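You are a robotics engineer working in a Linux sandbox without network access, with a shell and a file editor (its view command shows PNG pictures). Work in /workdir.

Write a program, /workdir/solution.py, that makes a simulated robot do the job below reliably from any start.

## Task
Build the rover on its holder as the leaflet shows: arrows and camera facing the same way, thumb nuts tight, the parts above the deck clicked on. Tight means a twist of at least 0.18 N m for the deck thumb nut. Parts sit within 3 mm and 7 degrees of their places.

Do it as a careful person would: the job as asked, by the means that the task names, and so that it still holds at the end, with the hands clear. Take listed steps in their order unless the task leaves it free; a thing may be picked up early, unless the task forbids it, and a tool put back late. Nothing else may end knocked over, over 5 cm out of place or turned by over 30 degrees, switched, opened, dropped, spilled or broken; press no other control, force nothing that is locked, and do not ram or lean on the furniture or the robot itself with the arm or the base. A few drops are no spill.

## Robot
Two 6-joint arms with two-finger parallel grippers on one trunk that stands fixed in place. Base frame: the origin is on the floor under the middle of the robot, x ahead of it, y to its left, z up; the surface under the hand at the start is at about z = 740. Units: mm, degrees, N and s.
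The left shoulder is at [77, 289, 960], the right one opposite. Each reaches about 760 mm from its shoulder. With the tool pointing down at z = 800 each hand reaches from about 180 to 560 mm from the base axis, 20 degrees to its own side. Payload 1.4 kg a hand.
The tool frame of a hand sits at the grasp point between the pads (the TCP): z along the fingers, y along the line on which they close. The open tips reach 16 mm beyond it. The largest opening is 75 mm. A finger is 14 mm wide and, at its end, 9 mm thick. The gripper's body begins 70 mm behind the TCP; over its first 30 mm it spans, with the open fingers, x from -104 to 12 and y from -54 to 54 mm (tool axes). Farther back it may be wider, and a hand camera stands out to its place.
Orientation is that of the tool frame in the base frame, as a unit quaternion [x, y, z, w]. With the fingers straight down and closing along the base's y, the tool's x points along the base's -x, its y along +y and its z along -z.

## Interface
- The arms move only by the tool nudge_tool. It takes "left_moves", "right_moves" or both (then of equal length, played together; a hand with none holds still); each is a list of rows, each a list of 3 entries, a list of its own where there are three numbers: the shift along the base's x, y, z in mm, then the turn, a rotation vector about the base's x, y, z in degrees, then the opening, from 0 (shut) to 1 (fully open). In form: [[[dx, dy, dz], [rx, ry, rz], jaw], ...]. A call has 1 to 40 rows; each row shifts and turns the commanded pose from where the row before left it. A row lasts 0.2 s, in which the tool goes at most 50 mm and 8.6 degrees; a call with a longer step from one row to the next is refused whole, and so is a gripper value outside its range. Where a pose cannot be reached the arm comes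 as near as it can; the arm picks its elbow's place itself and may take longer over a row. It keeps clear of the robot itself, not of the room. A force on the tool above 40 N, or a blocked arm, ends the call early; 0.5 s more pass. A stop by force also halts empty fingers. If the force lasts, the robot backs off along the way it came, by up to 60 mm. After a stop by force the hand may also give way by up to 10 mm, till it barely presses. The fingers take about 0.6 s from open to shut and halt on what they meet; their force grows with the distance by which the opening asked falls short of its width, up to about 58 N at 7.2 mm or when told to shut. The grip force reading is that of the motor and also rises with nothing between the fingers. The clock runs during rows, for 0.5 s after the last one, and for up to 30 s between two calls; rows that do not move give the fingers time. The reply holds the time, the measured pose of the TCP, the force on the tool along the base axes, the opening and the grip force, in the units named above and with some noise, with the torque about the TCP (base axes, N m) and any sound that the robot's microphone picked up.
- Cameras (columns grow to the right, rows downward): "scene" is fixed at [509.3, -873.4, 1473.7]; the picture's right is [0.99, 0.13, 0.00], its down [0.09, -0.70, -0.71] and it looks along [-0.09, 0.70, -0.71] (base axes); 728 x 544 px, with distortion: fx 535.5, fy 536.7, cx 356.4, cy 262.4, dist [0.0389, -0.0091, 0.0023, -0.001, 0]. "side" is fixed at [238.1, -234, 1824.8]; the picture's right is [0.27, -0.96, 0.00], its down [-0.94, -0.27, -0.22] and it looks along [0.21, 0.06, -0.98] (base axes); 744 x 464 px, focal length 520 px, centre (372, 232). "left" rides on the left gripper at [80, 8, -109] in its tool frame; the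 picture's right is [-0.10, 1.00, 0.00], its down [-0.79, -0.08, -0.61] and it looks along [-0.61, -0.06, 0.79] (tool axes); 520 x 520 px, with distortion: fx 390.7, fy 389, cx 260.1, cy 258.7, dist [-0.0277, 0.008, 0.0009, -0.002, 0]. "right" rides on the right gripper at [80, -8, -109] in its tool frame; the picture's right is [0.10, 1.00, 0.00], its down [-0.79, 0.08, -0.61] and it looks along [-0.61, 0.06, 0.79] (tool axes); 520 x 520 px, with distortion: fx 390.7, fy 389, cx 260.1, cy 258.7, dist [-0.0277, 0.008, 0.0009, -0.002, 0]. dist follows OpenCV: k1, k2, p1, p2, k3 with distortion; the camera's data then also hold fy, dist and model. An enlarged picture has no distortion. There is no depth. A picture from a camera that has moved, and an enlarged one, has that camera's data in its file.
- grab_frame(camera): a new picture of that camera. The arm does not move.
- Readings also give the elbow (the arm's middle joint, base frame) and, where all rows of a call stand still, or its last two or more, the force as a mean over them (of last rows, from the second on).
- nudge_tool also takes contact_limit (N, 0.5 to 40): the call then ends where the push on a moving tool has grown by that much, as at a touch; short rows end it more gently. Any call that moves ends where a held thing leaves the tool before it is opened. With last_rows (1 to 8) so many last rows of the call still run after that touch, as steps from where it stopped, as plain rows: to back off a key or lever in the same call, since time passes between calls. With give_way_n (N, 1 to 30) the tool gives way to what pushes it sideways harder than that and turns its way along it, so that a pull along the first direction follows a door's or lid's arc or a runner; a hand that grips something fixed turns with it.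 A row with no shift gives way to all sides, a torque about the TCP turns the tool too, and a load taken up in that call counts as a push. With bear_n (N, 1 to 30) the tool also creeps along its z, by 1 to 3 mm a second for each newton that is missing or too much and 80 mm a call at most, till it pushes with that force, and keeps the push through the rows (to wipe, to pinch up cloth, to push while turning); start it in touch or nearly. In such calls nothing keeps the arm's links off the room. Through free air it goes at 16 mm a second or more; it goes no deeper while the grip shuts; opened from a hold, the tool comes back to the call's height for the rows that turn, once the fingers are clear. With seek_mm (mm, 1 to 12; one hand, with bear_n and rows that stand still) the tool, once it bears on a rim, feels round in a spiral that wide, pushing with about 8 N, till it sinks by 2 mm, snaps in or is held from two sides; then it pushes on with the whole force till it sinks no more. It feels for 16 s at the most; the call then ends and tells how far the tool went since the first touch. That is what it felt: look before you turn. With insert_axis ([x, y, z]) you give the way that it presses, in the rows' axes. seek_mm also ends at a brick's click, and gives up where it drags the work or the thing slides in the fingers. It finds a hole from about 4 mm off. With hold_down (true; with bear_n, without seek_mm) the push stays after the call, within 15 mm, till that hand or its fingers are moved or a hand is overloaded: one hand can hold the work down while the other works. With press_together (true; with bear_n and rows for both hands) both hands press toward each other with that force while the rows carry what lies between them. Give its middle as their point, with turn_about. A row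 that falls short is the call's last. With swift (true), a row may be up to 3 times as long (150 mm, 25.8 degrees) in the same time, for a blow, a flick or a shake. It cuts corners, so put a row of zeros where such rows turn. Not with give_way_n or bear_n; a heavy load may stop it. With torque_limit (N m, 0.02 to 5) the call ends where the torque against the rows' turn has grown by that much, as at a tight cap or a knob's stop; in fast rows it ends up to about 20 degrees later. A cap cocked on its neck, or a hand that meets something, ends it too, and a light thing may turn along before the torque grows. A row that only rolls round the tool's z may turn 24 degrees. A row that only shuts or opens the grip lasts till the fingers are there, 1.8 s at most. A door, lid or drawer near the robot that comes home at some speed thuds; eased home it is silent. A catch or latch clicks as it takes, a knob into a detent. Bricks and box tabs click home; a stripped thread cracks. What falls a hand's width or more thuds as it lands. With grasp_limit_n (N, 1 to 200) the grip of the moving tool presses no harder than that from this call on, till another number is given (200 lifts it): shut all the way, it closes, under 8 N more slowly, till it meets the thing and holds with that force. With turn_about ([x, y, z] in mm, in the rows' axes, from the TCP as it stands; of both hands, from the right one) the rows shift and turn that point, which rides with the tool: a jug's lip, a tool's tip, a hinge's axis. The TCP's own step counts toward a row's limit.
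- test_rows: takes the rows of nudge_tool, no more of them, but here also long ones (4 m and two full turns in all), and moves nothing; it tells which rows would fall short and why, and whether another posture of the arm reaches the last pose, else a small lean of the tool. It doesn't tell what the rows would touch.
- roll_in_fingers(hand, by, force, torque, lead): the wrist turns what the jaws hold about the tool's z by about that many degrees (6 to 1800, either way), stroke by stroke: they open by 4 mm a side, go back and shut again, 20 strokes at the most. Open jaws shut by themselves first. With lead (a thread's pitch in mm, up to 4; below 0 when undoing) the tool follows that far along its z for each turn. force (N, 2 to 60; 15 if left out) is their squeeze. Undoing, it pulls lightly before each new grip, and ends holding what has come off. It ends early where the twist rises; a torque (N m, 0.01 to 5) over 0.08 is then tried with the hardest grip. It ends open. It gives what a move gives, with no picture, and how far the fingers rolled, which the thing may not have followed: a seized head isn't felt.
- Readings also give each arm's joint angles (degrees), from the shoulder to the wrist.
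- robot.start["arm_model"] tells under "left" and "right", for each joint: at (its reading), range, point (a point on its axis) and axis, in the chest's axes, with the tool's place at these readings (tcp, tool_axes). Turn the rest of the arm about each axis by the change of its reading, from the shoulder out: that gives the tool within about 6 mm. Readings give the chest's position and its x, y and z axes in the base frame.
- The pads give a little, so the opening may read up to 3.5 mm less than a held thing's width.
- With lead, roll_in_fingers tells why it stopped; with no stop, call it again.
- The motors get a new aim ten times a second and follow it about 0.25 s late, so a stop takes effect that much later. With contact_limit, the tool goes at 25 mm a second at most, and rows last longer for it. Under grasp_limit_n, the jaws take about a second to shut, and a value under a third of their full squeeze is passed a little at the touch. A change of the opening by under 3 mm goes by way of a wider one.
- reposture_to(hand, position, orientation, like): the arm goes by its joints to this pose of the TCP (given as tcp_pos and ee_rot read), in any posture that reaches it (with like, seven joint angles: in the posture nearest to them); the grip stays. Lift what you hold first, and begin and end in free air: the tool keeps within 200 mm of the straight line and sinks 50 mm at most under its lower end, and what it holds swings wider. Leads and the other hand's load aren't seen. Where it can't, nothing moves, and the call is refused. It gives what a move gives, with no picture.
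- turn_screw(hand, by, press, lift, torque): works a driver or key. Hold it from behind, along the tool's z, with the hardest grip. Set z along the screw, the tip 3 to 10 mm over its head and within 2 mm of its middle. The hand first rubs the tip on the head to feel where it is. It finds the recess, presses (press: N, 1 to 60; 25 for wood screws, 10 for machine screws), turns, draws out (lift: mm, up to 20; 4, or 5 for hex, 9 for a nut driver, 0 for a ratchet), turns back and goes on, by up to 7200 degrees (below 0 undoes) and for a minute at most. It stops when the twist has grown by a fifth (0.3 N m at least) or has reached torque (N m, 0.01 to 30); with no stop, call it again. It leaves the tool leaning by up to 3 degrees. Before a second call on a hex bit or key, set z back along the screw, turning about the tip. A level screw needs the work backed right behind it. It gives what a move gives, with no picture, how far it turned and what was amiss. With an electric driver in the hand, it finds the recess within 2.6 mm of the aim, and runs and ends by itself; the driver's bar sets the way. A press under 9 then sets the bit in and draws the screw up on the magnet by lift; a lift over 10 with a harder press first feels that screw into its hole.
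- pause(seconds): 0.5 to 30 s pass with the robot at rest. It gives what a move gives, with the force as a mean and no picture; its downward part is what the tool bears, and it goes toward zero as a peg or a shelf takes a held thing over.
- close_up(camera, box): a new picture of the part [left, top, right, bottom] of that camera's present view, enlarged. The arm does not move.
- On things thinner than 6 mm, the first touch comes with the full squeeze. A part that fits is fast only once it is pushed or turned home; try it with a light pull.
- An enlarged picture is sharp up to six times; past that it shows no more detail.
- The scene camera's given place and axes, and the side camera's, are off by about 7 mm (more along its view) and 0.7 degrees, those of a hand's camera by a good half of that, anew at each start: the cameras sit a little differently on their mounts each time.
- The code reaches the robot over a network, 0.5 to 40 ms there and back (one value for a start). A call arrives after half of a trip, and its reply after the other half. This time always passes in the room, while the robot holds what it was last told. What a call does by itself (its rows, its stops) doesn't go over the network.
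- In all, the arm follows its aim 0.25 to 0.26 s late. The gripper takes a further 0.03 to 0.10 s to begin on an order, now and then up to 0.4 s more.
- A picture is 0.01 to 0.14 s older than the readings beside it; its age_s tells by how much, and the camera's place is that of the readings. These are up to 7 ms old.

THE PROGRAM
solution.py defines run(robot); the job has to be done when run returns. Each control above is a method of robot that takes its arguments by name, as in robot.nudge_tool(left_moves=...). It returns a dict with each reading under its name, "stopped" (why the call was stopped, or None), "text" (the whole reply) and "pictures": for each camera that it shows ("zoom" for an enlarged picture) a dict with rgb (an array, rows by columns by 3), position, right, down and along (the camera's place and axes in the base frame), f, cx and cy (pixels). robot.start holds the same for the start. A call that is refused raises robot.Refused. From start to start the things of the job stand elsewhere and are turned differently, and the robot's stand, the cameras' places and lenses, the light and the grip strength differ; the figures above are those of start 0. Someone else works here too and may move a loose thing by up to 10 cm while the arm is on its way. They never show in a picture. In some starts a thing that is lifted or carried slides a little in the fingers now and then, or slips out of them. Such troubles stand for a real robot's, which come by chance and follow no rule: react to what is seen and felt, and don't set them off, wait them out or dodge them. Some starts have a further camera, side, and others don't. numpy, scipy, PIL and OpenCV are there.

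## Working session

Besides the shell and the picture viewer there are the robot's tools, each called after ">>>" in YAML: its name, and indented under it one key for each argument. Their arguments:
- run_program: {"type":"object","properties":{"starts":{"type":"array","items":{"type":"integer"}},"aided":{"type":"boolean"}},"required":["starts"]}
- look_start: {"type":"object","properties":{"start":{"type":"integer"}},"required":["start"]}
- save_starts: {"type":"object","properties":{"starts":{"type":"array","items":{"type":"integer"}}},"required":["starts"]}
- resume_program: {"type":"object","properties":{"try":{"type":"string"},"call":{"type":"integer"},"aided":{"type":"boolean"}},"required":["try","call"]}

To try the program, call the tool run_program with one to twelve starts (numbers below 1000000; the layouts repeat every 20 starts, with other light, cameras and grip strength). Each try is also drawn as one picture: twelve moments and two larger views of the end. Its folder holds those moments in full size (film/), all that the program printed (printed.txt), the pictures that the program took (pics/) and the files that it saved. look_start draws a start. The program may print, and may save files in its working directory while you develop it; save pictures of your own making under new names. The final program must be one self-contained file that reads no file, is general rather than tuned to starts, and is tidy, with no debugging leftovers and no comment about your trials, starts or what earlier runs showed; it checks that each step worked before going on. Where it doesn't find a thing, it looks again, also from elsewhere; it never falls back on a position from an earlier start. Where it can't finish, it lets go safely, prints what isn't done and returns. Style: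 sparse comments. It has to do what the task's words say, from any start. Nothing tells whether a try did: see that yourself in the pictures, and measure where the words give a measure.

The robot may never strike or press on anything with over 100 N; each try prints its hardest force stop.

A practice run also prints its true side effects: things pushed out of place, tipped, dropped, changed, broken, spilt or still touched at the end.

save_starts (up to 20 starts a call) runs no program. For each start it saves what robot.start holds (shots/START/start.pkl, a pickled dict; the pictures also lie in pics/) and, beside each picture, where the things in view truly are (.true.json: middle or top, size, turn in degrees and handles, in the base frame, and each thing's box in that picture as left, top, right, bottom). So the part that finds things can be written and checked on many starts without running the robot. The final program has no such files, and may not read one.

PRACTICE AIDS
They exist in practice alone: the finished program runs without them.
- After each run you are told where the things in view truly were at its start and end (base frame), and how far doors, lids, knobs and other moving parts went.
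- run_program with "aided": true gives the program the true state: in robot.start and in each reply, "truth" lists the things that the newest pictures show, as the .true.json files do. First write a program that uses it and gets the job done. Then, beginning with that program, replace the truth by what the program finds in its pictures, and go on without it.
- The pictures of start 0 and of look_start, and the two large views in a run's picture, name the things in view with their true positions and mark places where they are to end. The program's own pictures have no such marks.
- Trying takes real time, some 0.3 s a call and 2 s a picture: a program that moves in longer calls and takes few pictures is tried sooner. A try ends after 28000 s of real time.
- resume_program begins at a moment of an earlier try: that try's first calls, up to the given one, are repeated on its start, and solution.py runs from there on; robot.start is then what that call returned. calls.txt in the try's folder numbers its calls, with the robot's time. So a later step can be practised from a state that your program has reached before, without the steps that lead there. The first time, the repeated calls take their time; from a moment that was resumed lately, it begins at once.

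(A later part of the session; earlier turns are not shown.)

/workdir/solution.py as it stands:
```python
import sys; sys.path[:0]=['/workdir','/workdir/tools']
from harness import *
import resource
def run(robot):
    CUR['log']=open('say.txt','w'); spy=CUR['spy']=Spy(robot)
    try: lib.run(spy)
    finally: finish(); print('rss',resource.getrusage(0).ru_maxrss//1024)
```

```bash
cd /workdir; sed -n 300,345p runs/052_start370/say.txt | cut -c1-170; grep -n "def rub" -A32 src/40_arm.py
```

```text
523 regrip -1.50 1440 [-0.4 1.4 0.7]
525 stroke [-16.0 -7.0 9.0]
529 regrip -1.50 1680 [-0.8 2.2 0.9]
531 stroke [-4.0 28.0 4.0]
535 regrip -1.50 1920 [-1.3 2.0 1.4]
536 nudge_tool TEXT stopped in row 13 (right hand): the torque grew by the amount asked; the commanded pose is now the measured one
538 tighten -59.30 2.41 [-4.0 15.0 21.0] 26.00
539 tighten -56.49 2.45 [-6.0 -20.0 29.0] 26.00
540 tighten -53.71 2.50 [-4.0 -2.0 35.0] 26.00
545 == drag thumb nut [778.5 149.8 746.7] left [10.0 90.7 33.6 -1.9 98.6 94.0] [-69.3 -40.0 0.0] 1163.30
547 refit thumb nut [-9.0 -1.1 -2.9 0.6 -0.1 -11.7] 0.77 0.95 1.00
549 refit thumb nut [-3.0 -4.3 1.6 -0.3 -1.0 -8.2] 0.61 0.93 1.00
551 pressed [2.6 0.1 5.1]
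552 dragged [-89.3 16.5 -16.6] [-77.3 20.7 0.0]
554 refit thumb nut [22.9 5.9 1.6 -0.0 0.1 -0.4] 0.08 0.18 1.00
554 search 0.90 0.88 1.00
554 == drag thumb nut [766.4 153.0 745.6] left [10.5 88.4 38.5 -4.5 99.0 94.3] [-80.0 0.0 0.0] 1180.50
556 refit thumb nut [-2.5 2.0 -0.1 1.0 -0.4 2.3] 0.90 0.90 1.00
558 refit thumb nut [0.6 0.6 1.0 -0.4 0.2 0.4] 0.88 0.92 1.00
560 pressed [-0.4 2.0 -1.4]
561 nudge_tool TEXT stopped in row 18 (left hand): the force on the tool passed its limit at 40 N (the readings are from after the stop); the commanded pose is now the me
562 dragged [-79.9 17.0 -11.1] [-77.3 20.7 0.0]
564 refit thumb nut [5.0 -5.1 -1.5 -1.9 -3.2 -1.7] 0.98 0.90 1.00
564 == thumb nut [721.4 164.9 746.7] left seat None 16.60 50.65 48.75 1198.00 False
566 refit thumb nut [-1.8 0.4 0.1 -3.2 5.7 1.7] 0.77 0.91 1.00
568 at grasp [-0.1 0.6 12.8 -0.5 0.1 -0.5] 0.82 0.89 -2.83
570 at grasp [16.4 1.7 3.1 -0.7 5.0 0.1] 0.89 0.90 -2.55
572 at grasp [-1.8 5.8 2.6 -0.6 2.7 0.1] 0.44 0.60 -4.61
574 at grasp [1.5 -3.5 3.7 -0.0 3.6 0.1] 0.64 0.91 -4.89
576 at grasp [-0.2 -1.2 1.2 0.1 3.7 0.3] 0.00 0.20 -4.89
577 == drag thumb nut [724.5 163.8 743.3] left [14.6 80.3 44.5 6.4 86.0 -64.0] [-56.6 56.6 0.0] 1222.70
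579 refit thumb nut [-3.4 0.1 -4.3 -1.7 -3.7 2.5] 0.93 0.90 1.00
581 refit thumb nut [-0.7 -0.0 1.0 0.4 -0.6 -0.4] 1.00 0.91 1.00
583 pressed [2.1 -0.8 3.6]
584 dragged [-57.0 53.6 0.6] [-56.6 56.6 0.0]
586 refit thumb nut [12.6 3.1 -1.5 0.1 0.1 -1.3] 0.97 0.89 1.00
586 refit wheel rest [6.2 -0.0 -2.6 -0.1 -0.4 0.4] 0.78 1.00 0.80
586 == thumb nut [674.4 212.6 747.9] left seat None 11.47 53.06 37.50 1241.50 False
589 refit thumb nut [-0.4 0.5 0.3 -0.2 0.0 3.1] 0.94 0.88 1.00
589 refit wheel rest [-14.7 5.1 7.7 0.9 3.0 -1.4] 0.39 1.00 0.62
591 at grasp [11.5 2.6 12.2 -0.7 0.9 0.3] 0.60 0.83 -1.72
593 at grasp [0.5 -1.0 2.5 0.6 -2.4 0.4] 0.74 0.88 -2.50
595 at grasp [1.5 -0.1 -1.2 0.4 -3.3 0.7] 0.77 0.87 -2.18
597 closed -1.80
600 hold [2.4 0.0 -2.7 -0.0 -3.8 0.1] 0.66 0.84 0.97
601    at [-0.1 -0.3 9.1 0.3 -0.6 0.2]
263:    def rub(self, tools, point, force, grip=0.4):
264-        """Slide through the poses, one for each row, pressing a point of the hand down."""
265-        q = self.nearest_joints(tools, self.strain(), 1.5)
266-        along = unit(np.gradient(tools[:, :3, 3], axis=0))
267-        return self.follow(q, 1, joint_torques(self.side, q, force * (grip * along - UP)[:, None], point))
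268-
269-    def relax(self, force=0.0):
270-        """Take the strain off the arm, all but a light push downward."""
271-        push = joint_torques(self.side, self.q, -force * UP, self.tool[:3, 3]) / STIFFNESS
272-        return self.send(np.linspace(self.aim, self.q + self.sag(self.q) + push, 5 if force else 3)[1:])
273-
274-    def set_jaw(self, *widths):
275-        for width in widths:
276-            self.jaw = float(np.clip(width, 0, SPAN))
277-            self.send([self.aim])
278-
279-    def snap(self, point=None, radius=None):
280-        """A picture, enlarged round a point if one is given, taken once the arm is still."""
281-        box = [0, 0, 520, 520]
282-        if point is not None:
283-            x, y, z = apply(inv(self.tool @ self.camera), point)
284-            half = np.clip(FOCAL * radius / max(z, 1), 44, 260)
285-            middle = np.clip(np.array([x, y]) * FOCAL / max(z, 1) + 260, half, 520 - half)
286-            box = np.r_[middle - half, middle + half].round().astype(int).tolist()
287-        for _ in range(3):
288-            reply = self.robot.close_up(camera=self.name, box=box)
289-            self.listen(reply['text'])
290-            picture = reply['pictures']['zoom']
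291-            if norm(picture['position'] - (chain(self.side, self.q)[2] @ self.mount)[:3, 3]) < 2.8:
292-                break
293-            say('moving', picture['position'] - (chain(self.side, self.q)[2] @ self.mount)[:3, 3])
294-            self.read(self.robot.pause(seconds=0.5))
295-        return picture
```

```bash
cd /workdir; cat src/75_fit_in.py
```

```text
# ---------------------------------------------------------------- fitting parts

TIGHT = 0.34


class Fitter(Handler):
    def rehearse(self, step, base, move):
        """Sight the base from where the hand will hold a part that hides it."""
        arm = move.arm
        self.travel(arm, arm.nearest_joints(shifted(move.goal @ move.grasp, step.hover * UP)[None])[0])
        goal = self.sight(self.look(arm), base, move.goal)
        if goal is not None:
            move.end = step.site(self.world, move.thing, goal, favoured=goal @ move.grasp)

    def goal_in(self, view, base):
        return self.move.goal if self.held.kind is DECK else self.sight(view, base, self.move.goal)

    def line_up(self, step, base):
        """Hold the thing over its seat and measure both; gives the goal, or None if this grasp will not do."""
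        arm, thing, move = self.active, self.held, self.move
        for _ in range(3):
            if not close(thing.T, shifted(move.goal, step.hover * UP), 9, 4):
                self.carry(shifted(move.goal, step.hover * UP))
            view = self.look(arm)
            if not self.measure_hold(view):
                return None
            site = step.site(self.world, thing, move.end.T, favoured=move.goal @ inv(self.hold), grasps=self.as_held())
            if move.end_at(site, 0, inv(self.hold)) == np.inf:
                return None
            if close(thing.T, shifted(move.goal, step.hover * UP), 12, 9):
                return self.goal_in(view, base)
        return None

    def gauge(self, step, goal):
        """Set the held thing down beside its hole: the height at which it stops tells how far from the camera it really is."""
        arm, site = self.active, self.move.end
        sides = pose(goal[:3, 3] + np.outer([5.5, -5.5], arm.tool[:3, 1] * [1, 1, 0]), goal[:3, :3])
        tools = shifted(sides, step.depth * UP) @ inv(self.hold)
        beside = sides[np.argmax(hand_room(tools, self.move.width, site.fine, site.coarse))]
        for heights in ([10, -9], [-17])[:1 + (step.depth > 20)]:
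            error = step.depth - 0.3 - self.lower(beside, np.add(step.depth, heights), 25)[2]
            sight = unit(self.held.T[:3, 3] - (arm.tool @ arm.camera)[:3, 3])
            say('gauge', error, sight)
            if error < -heights[-1] - 3.3:
                self.hold = inv(arm.tool) @ shifted(self.held.T, (error > -6) * error * sight * sight[2] / (sight[2] ** 2 + 0.05))
                break
        self.lower(beside, [step.depth + 14], 50)

    def insert(self, step, base):
        """Put the held thing into its seat and make it fast; tells whether that worked."""
        for count in range(5):
            goal = self.line_up(step, base)
            if goal is None:
                return False
            self.active.sound = None
            if step.gauged:
                self.gauge(step, goal)
            if step.kind is BUTTON:
                goal = shifted(goal, spin(2, 137 * count)[:, 0] * min(0.4 * count, 1))
            off = self.lower(goal, (step.depth + 10, step.depth - 7), 25)
            entered = off[2] < step.entered and norm(off[:2]) < 4.5 or step.kind is BUTTON
            if not entered and off[2] < step.depth + 7:
                entered = self.feel_for_hole(goal, step.entered if step.gauged else off[2] - 3, 137 * count) or step.kind is NUT
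            if entered and self.make_fast(step, base, goal):
                return True
            self.withdraw(step, goal)
        return False

    def make_fast(self, step, base, goal):
        if step.kind is BUTTON:
            return self.twist_on(step, base, goal)
        return self.screw(self.below(goal)) if step.kind is NUT else self.press_home(step, base, self.below(goal))

    def below(self, goal):
        """The goal, shifted to right under the held thing."""
        return pose(np.r_[self.held.T[:2, 3], goal[2, 3]], goal[:3, :3])

    def withdraw(self, step, goal):
        """Lift the held thing off its seat, a little at a time; if it sticks, leave it there rather than lift the rover."""
        thing = self.held
        while thing.T[2, 3] < goal[2, 3] + step.depth + 3:
            start = self.active.tool
            if self.bears_pull() and self.bears_pull():
                self.active.glide([start], 20)
                self.let_go()
                raise Lost(thing)
        self.active.relax()
        self.lower(pose(np.r_[thing.T[:2, 3], goal[2, 3]], thing.T[:3, :3]), [step.hover], 60)

    def feel_for_hole(self, goal, height, heading=0):
        """Slide the held thing round in a widening spiral; tells whether it sank below the height or was caught."""
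        arm, thing = self.active, self.held
        rim, places = thing.T[2, 3], []
        for turns in np.arange(0, 4, 0.5)[:, None] + np.linspace(0, 0.5, 7)[1:]:
            points = np.r_[goal[:2, 3], rim] + spin(2, heading - 360 * turns)[:, :, 0] * (0.4 + turns[:, None])
            arm.rub(pose(points, goal[:3, :3]) @ inv(self.hold), points[0], 3.0, min(0.15 + 0.1 * turns[0], 0.4))
            self.check_grip()
            places.append(thing.T[:2, 3])
            say('   rub', thing.T[:3, 3] - goal[:3, 3], points[-1] - goal[:3, 3])
            if thing.T[2, 3] < goal[2, 3] + height or turns[0] > 1.2 and norm(np.diff(places[-3:], axis=0)).max() < 1.7:
                return True
        return False

    def press_home(self, step, base, goal):
        """Guide the entered thing down and press it in; on the deck it must click."""
        arm, thing = self.active, self.held
        for height in (step.depth - 22, -1):
            if -2 < height < thing.T[2, 3] - goal[2, 3] - 4:
                off = self.lower(goal, [height], 35)
                if off[2] > height + 5.5 and self.feel_for_hole(goal, off[2] - 3):
                    off = self.lower(goal, [height], 35)
                if off[2] > height + 5.5 or norm(off[:2]) > 4.5:
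                    return False
        if step.base is CHASSIS:
            arm.push(-4 * UP, goal[:3, 3])
            self.check_grip()
            return self.seated(base)
        return self.click_on(goal) or self.bears_pull() and self.seated(base)

    def click_on(self, goal):
        """Push ever harder until this part has snapped on, and with it whatever has popped off below it."""
        arm = self.active
        for force in (7, 12, 17, 17):
            if not self.all_clicked():
                arm.push(-force * UP, goal[:3, 3])
                self.check_grip()
            arm.relax(LIGHT)
            if self.all_clicked():
                break
        return arm.clicked

    def all_clicked(self):
        """Tells whether more snaps than pops were heard since the last part was fitted, and a snap last."""
        return self.active.clicked and sum(arm.clicks for arm in self.arms) > 0

    def bears_pull(self):
        arm = self.active
        arm.relax()
        before = arm.tool[2, 3]
        arm.glide([shifted(arm.tool, 7 * UP)], 20)
        self.check_grip()
        fast = arm.tool[2, 3] - before < 3.4 or arm.force[2] < -5
        say('pull', arm.tool[2, 3] - before, arm.force[2])
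        arm.relax()
        return fast

    def seated(self, base):
        view = self.look(self.active)
        self.measure_hold(view)
        goal = self.goal_in(view, base)
        off = pose_twist(inv(self.move.goal if goal is None else goal) @ self.held.T)
        say('seated', off)
        if self.held.kind is SPACER:
            return norm(off[:2]) < 6 and off[2] < 5
        return norm(off[:2]) < 6 and off[2] < 4 and norm(off[3:5]) < 4

    def arc(self, goal, grasp):
        """Joint angles for the longest clockwise turn about the goal's axis, in steps of 3 degrees."""
        arm, site = self.active, self.move.end
        tools = goal @ pose(R=spin(2, np.arange(240, -241, -3.0))) @ grasp
        q = arm.joints_for(tools)
        room = hand_room(tools, self.move.width + 12, site.fine, site.coarse)
        ends = np.r_[-1, np.nonzero((leeway(q) < 3) | (q[:, 2] < SUPPLE - 3) | (room < min(1, room[80] - 0.5)))[0], len(q)]
        return q[ends[ends < 80].max() + 1:ends[ends > 80].min()]

    def ahead(self, arc):
        """What is left of an arc."""
        return arc[np.argmin(np.abs(arc[:, 5] - self.active.q[5])) + 1:]

    def twist_on(self, step, base, goal):
        """Turn the button on its peg until its square socket sinks over that; where it catches, ease off and push."""
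        arm, thing, pull = self.active, self.held, np.zeros(3)
        for turn in range(0, 101, 5):
            aim = shifted(goal, pull) @ flat(0, 0, 0, -turn)
            if leeway(arm.joints_for(aim @ inv(self.hold))) < 1:
                break
            off = self.lower(aim, [-2], 25)
            pull[:2] = np.clip(0.9 * pull[:2] - 0.5 * (thing.T - goal)[:2, 3], -5, 5)
            say('   off', (thing.T - goal)[:3, 3])
            wedged = off[5] > 1.3 and turn > 0
            if off[2] > step.entered and (wedged or off[2] < step.depth - 2.6):
                arm.push(-8 * UP, goal[:3, 3], arm.joints_for(thing.T @ flat(0, 0, 0, 3 * wedged) @ inv(self.hold), arm.strain()))
                self.check_grip()
                say('eased', thing.T[2, 3] - goal[2, 3])
            if thing.T[2, 3] < goal[2, 3] + step.entered:
                return self.press_home(step, base, self.below(goal @ flat(0, 0, 0, yaw_of(inv(goal) @ thing.T))))
            if off[5] > 3:
                break
        return False

    def screw(self, goal):
        """Start the nut on its thread, then run it down stroke by stroke and tighten it."""
        arm, move, fresh = self.active, self.move, self.move.start.T[2, 3] < goal[2, 3] - 10
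        stroke = arm.paced(self.ahead(self.arc(self.held.T, inv(self.hold))), 90)
        arm.follow(stroke, 2, joint_torques(arm.side, stroke, -3.5 * UP, goal[:3, 3]), torque_limit=0.2)
        self.check_grip()
        say('started', self.held.T[:3, 3] - goal[:3, 3], len(stroke))
        if not self.bears_pull():
            return False
        goal = self.below(goal)
        self.held.T, turned, free_run = goal, 0, 1500 * fresh
        arc = self.arc(shifted(goal, 2 * UP), move.grasp)
        while turned < 3600:
            self.open_hand()
            arm.refresh(250)
            arm.go(arc[len(arc) - len(self.ahead(arc)) - 1::-1], 100)
            arm.set_jaw(0)
            say('regrip', arm.gap - move.width, turned, (arm.tool @ inv(move.grasp))[:3, 3] - goal[:3, 3])
            if abs(arm.gap - move.width) > 5:
                self.let_go()
                raise self.lose(move.thing)
            turned += 3 * len(arc)
            speed, limit = (100, 0.2) if turned < free_run else (65, 0.13)
            while len(self.ahead(arc)) > 2 and not arm.go(self.ahead(arc), speed, torque_limit=limit):
                if self.tighten(arc):
                    return True
            say('stroke', 100 * arm.torque)
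        raise Unfinished('a thumb nut did not get tight')

    def tighten(self, arc):
        """Turn on in small steps while the nut resists; tells whether it is tight."""
        arm = self.active
        for count, q in enumerate(self.ahead(arc)):
            arm.follow([q], hold=3)
            say('tighten', arm.q[5], arm.aim[5] - arm.q[5], 100 * arm.torque, arm.gap)
            if arm.torque[2] > TIGHT:
                return True
            if count > 2 and arm.torque[2] < 0.12:
                break
        return False
```

```bash
cd /workdir; python3 tools/final.py solution.py; cp solution.py tools/tidy_053.py; wc -l solution.py; diff tools/tidy_045.py solution.py; grep -nE "say\(|checkpoint|traceback|pickle|open\(" solution.py; python3 -m pyflakes solution.py 2>&1 | head; awk 'length>130' solution.py | wc -l
```

```text
undefined set()
lines 2695 longest 130 over 130: 0
2695 solution.py
1153a1154,1159
>     def keeping_clear(self, point, reach):
>         """A copy in which nothing is put down near a point."""
>         world = copy.copy(self)
>         world.open_table = np.minimum(self.open_table, norm(GRID - point[:2]) - reach)
>         return world
> 
1475c1481
< def taking_cost(world, arms, thing):
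---
> def taking_cost(world, arms, thing, spare=4.5):
1478c1484
<     site.least = 4.5
---
>     site.least = spare
1984a1991,2002
>     def still_there(self, view, thing):
>         """Correct a thing's pose by a view; tells whether it may be near where it was thought to be."""
>         fit = self.world.refit(view, thing, 16)
>         if confirming(fit) or fit.seen <= 0.25 and fit.wooden <= 0.7:
>             return True
>         floor = TABLE + max(clearance(thing.kind, grounded(thing.kind, thing.T)), 0)
>         others = self.world.bodies(thing.middle, 130, [thing])
>         other = search(view, thing.kind, thing.middle, 30, others, self.may_topple(thing.kind) or thing.failures, floor)
>         if convincing(other):
>             thing.T = other.T
>         return convincing(other) or not (fit.seen > 0.45 or fit.wooden > 0.7 or thing.misses)
> 
1987,1997c2005,2008
<         world, view = self.world, self.look(arm, thing.middle)
<         fit = world.refit(view, thing, 16)
<         if not confirming(fit) and (fit.seen > 0.25 or fit.wooden > 0.7):
<             floor = TABLE + max(clearance(thing.kind, grounded(thing.kind, thing.T)), 0)
<             others = world.bodies(thing.middle, 130, [thing])
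<             other = search(view, thing.kind, thing.middle, 30, others, self.may_topple(thing.kind) or thing.failures, floor)
<             if convincing(other):
<                 thing.T = other.T
<             elif fit.seen > 0.45 or fit.wooden > 0.7 or thing.misses:
<                 raise self.lose(thing)
<         world.review(view, [t for t in world.near(thing.middle, 70, [thing]) if t.loose or t.kind is REST])
---
>         view = self.look(arm, thing.middle)
>         if not self.still_there(view, thing):
>             raise self.lose(thing)
>         self.world.review(view, [t for t in self.world.near(thing.middle, 70, [thing]) if t.loose or t.kind is REST])
2021a2033,2044
>     def steady(self, thing):
>         """Tells whether closer views keep a part at one place: from afar, a shadow or a gap can look like a fallen part."""
>         moved = 0
>         for view in self.peer(thing.middle, 240, 3):
>             before = thing.middle
>             if not self.still_there(view, thing):
>                 return False
>             moved = norm(thing.middle - before)
>             if moved < 12:
>                 break
>         return moved < 12
> 
2026a2050
>             known = world.loose(kind)
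2031a2056,2058
>             for thing in world.loose(kind):
>                 if thing not in known and kind.posture(thing.T) and not self.steady(thing):
>                     world.things.remove(thing)
2039a2067
> THIN = 8.0
2160a2189
>         """Fingers that have closed in have lost the thing, or have it by a thinner part and must still set it down."""
2163,2166c2192,2203
<         if arm.gap < self.move.width - 7:
<             self.held, arm.load = None, NO_LOAD
<             self.dropped.add(thing.kind)
<             raise self.lose(thing)
---
>         if arm.gap > self.move.width - 6:
>             return
>         self.dropped.add(thing.kind)
>         self.move.width = arm.gap
>         if arm.gap > THIN:
>             arm.glide([shifted(arm.tool, HOVER * UP)])
>             self.check_grip()
>             self.put_down(planned=False)
>         elif arm.gap > 2:
>             arm.set_jaw(THIN + 4)
>         self.held, arm.load = None, NO_LOAD
>         raise self.lose(thing)
2377c2414
<         fast = arm.tool[2, 3] - before < 4.3 or arm.force[2] < -5
---
>         fast = arm.tool[2, 3] - before < 3.4 or arm.force[2] < -5
2481,2482c2518,2519
<     def set_aside(self, thing):
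<         """Bring a thing to a place where the rover will not be in the way; tells whether there was a way to."""
---
>     def set_aside(self, thing, world=None):
>         """Carry a thing to a place where the rover will not be in the way; tells whether there was a way to."""
2485c2522
<         later, start = self.world.changed([], parts), Site(self.world, thing, thing.T, way_out(self.world, thing))
---
>         later, start = (world or self.world).changed([], parts), Site(self.world, thing, thing.T, way_out(self.world, thing))
2488c2525
<             return self.drag(thing)
---
>             return False
2492a2530,2545
>     def clear_round(self, thing):
>         """Set aside a neighbour that keeps the hands from a thing; tells whether there was one."""
>         def takeable(without):
>             return taking_cost(self.world.changed(without, []), self.arms, thing, 2.5) < 5
> 
>         blockers = [other for other in self.world.near(thing.middle, 190, [thing]) if other.loose]
>         if not takeable(blockers):
>             return False
>         for other in sorted(blockers, key=lambda t: -norm(t.middle - thing.middle)):
>             if takeable([t for t in blockers if t is not other]):
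>                 blockers.remove(other)
>         return any(self.set_aside(other, self.world.keeping_clear(thing.middle, 190)) for other in blockers)
> 
>     def bring_out(self, thing):
>         return self.set_aside(thing) or self.clear_round(thing) or self.drag(thing)
> 
2512c2565
<                 if not any(map(self.set_aside, hemmed)):
---
>                 if not any(map(self.bring_out, hemmed)):
2526c2579,2580
<         if not any(map(self.drag, things)) and not any(map(self.set_aside, neighbours)):
---
>         ways = ((self.clear_round, things), (self.drag, things), (self.bring_out, neighbours))
>         if not any(way(thing) for way, chosen in ways for thing in chosen):
2612c2666
<         if self.held and self.bears_pull():
---
>         if self.held and norm((self.held.T - self.move.goal)[:3, 3]) < 25 and self.bears_pull():
python3.13: No module named pyflakes
0
```

```bash
cd /workdir; for s in 377 397 363 386 387 370 360 361 362 364 365 368; do echo "$s: $(grep tighten runs/052_start$s/say.txt | sed 's/.*\[\(.*\)\].*/\1/' | awk '$3>33{printf "%s ",$3}')"; done; cat tools/final.py
```

```text
377: 37.0 38.0 34.0 37.0 
397: 34.0 37.0 34.0 40.0 38.0 
363: 34.0 38.0 37.0 38.0 
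386: 35.0 35.0 34.0 37.0 
387: 35.0 35.0 34.0 38.0 
370: 35.0 35.0 36.0 
360: 35.0 36.0 38.0 
361: 35.0 36.0 39.0 
362: 38.0 40.0 34.0 37.0 
364: 36.0 35.0 34.0 37.0 
365: 36.0 34.0 37.0 38.0 
368: 34.0 39.0 36.0 34.0 37.0 
# builds the tidy single file from src/: python3 tools/final.py OUT
import ast,sys,glob,re,builtins
text=''.join(open(f).read() for f in sorted(glob.glob('/workdir/src/*.py')))
L=text.split('\n'); drop=set()
hook=lambda n:isinstance(n,ast.Expr) and isinstance(n.value,ast.Call) and getattr(n.value.func,'id','') in('say','checkpoint')
for node in ast.walk(ast.parse(text)):
    if hook(node): drop|=set(range(node.lineno,node.end_lineno+1))
    if isinstance(node,(ast.If,ast.For,ast.While)):
        if node.orelse and all(map(hook,node.orelse)):
            k=node.orelse[0].lineno-1; assert L[k-1].strip()=='else:'; drop.add(k)
        assert not all(map(hook,node.body)),node.lineno
out='\n'.join(l for i,l in enumerate(L,1) if i not in drop).rstrip('\n')+'\n'
tree=ast.parse(out); open(sys.argv[1],'w').write(out)
names=[n for n in ast.walk(tree) if isinstance(n,ast.Name)]; attrs=[n for n in ast.walk(tree) if isinstance(n,ast.Attribute)]
loaded={n.id for n in names if isinstance(n.ctx,ast.Load)}; aload={n.attr for n in attrs if isinstance(n.ctx,ast.Load)}
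defined={n.id for n in names if not isinstance(n.ctx,ast.Load)}|set(dir(builtins))
for n in ast.walk(tree):
    if isinstance(n,(ast.FunctionDef,ast.ClassDef)):
        defined.add(n.name)
        if n.name not in loaded|aload and not n.name.startswith('__') and n.name!='run': print('unused def',n.name)
    if isinstance(n,ast.arg): defined.add(n.arg)
    if isinstance(n,ast.ExceptHandler): defined.add(n.name)
    if isinstance(n,ast.alias):
        a=n.asname or n.name; defined.add(a)
        if a not in loaded: print('unused import',a)
    if isinstance(n,ast.FunctionDef):
        own=[m for m in ast.walk(n) if isinstance(m,ast.Name)]; ld={m.id for m in own if isinstance(m.ctx,ast.Load)}
        for v in {m.id for m in own if isinstance(m.ctx,ast.Store)}|{a.arg for a in n.args.args}:
            if v not in ld and v not in('_','self'): print('unused local',n.name,v)
for n in tree.body:
    if isinstance(n,ast.Assign):
        for m in ast.walk(n):
            if isinstance(m,ast.Name) and isinstance(m.ctx,ast.Store) and m.id not in loaded: print('unused global',m.id)
for a in {n.attr for n in attrs if isinstance(n.ctx,ast.Store)}-aload: print('unused attr',a)
print('undefined',loaded-defined); print('lines',out.count('\n'),'longest',max(map(len,out.split('\n'))),'over 130:',sum(len(l)>130 for l in out.split('\n')))
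```

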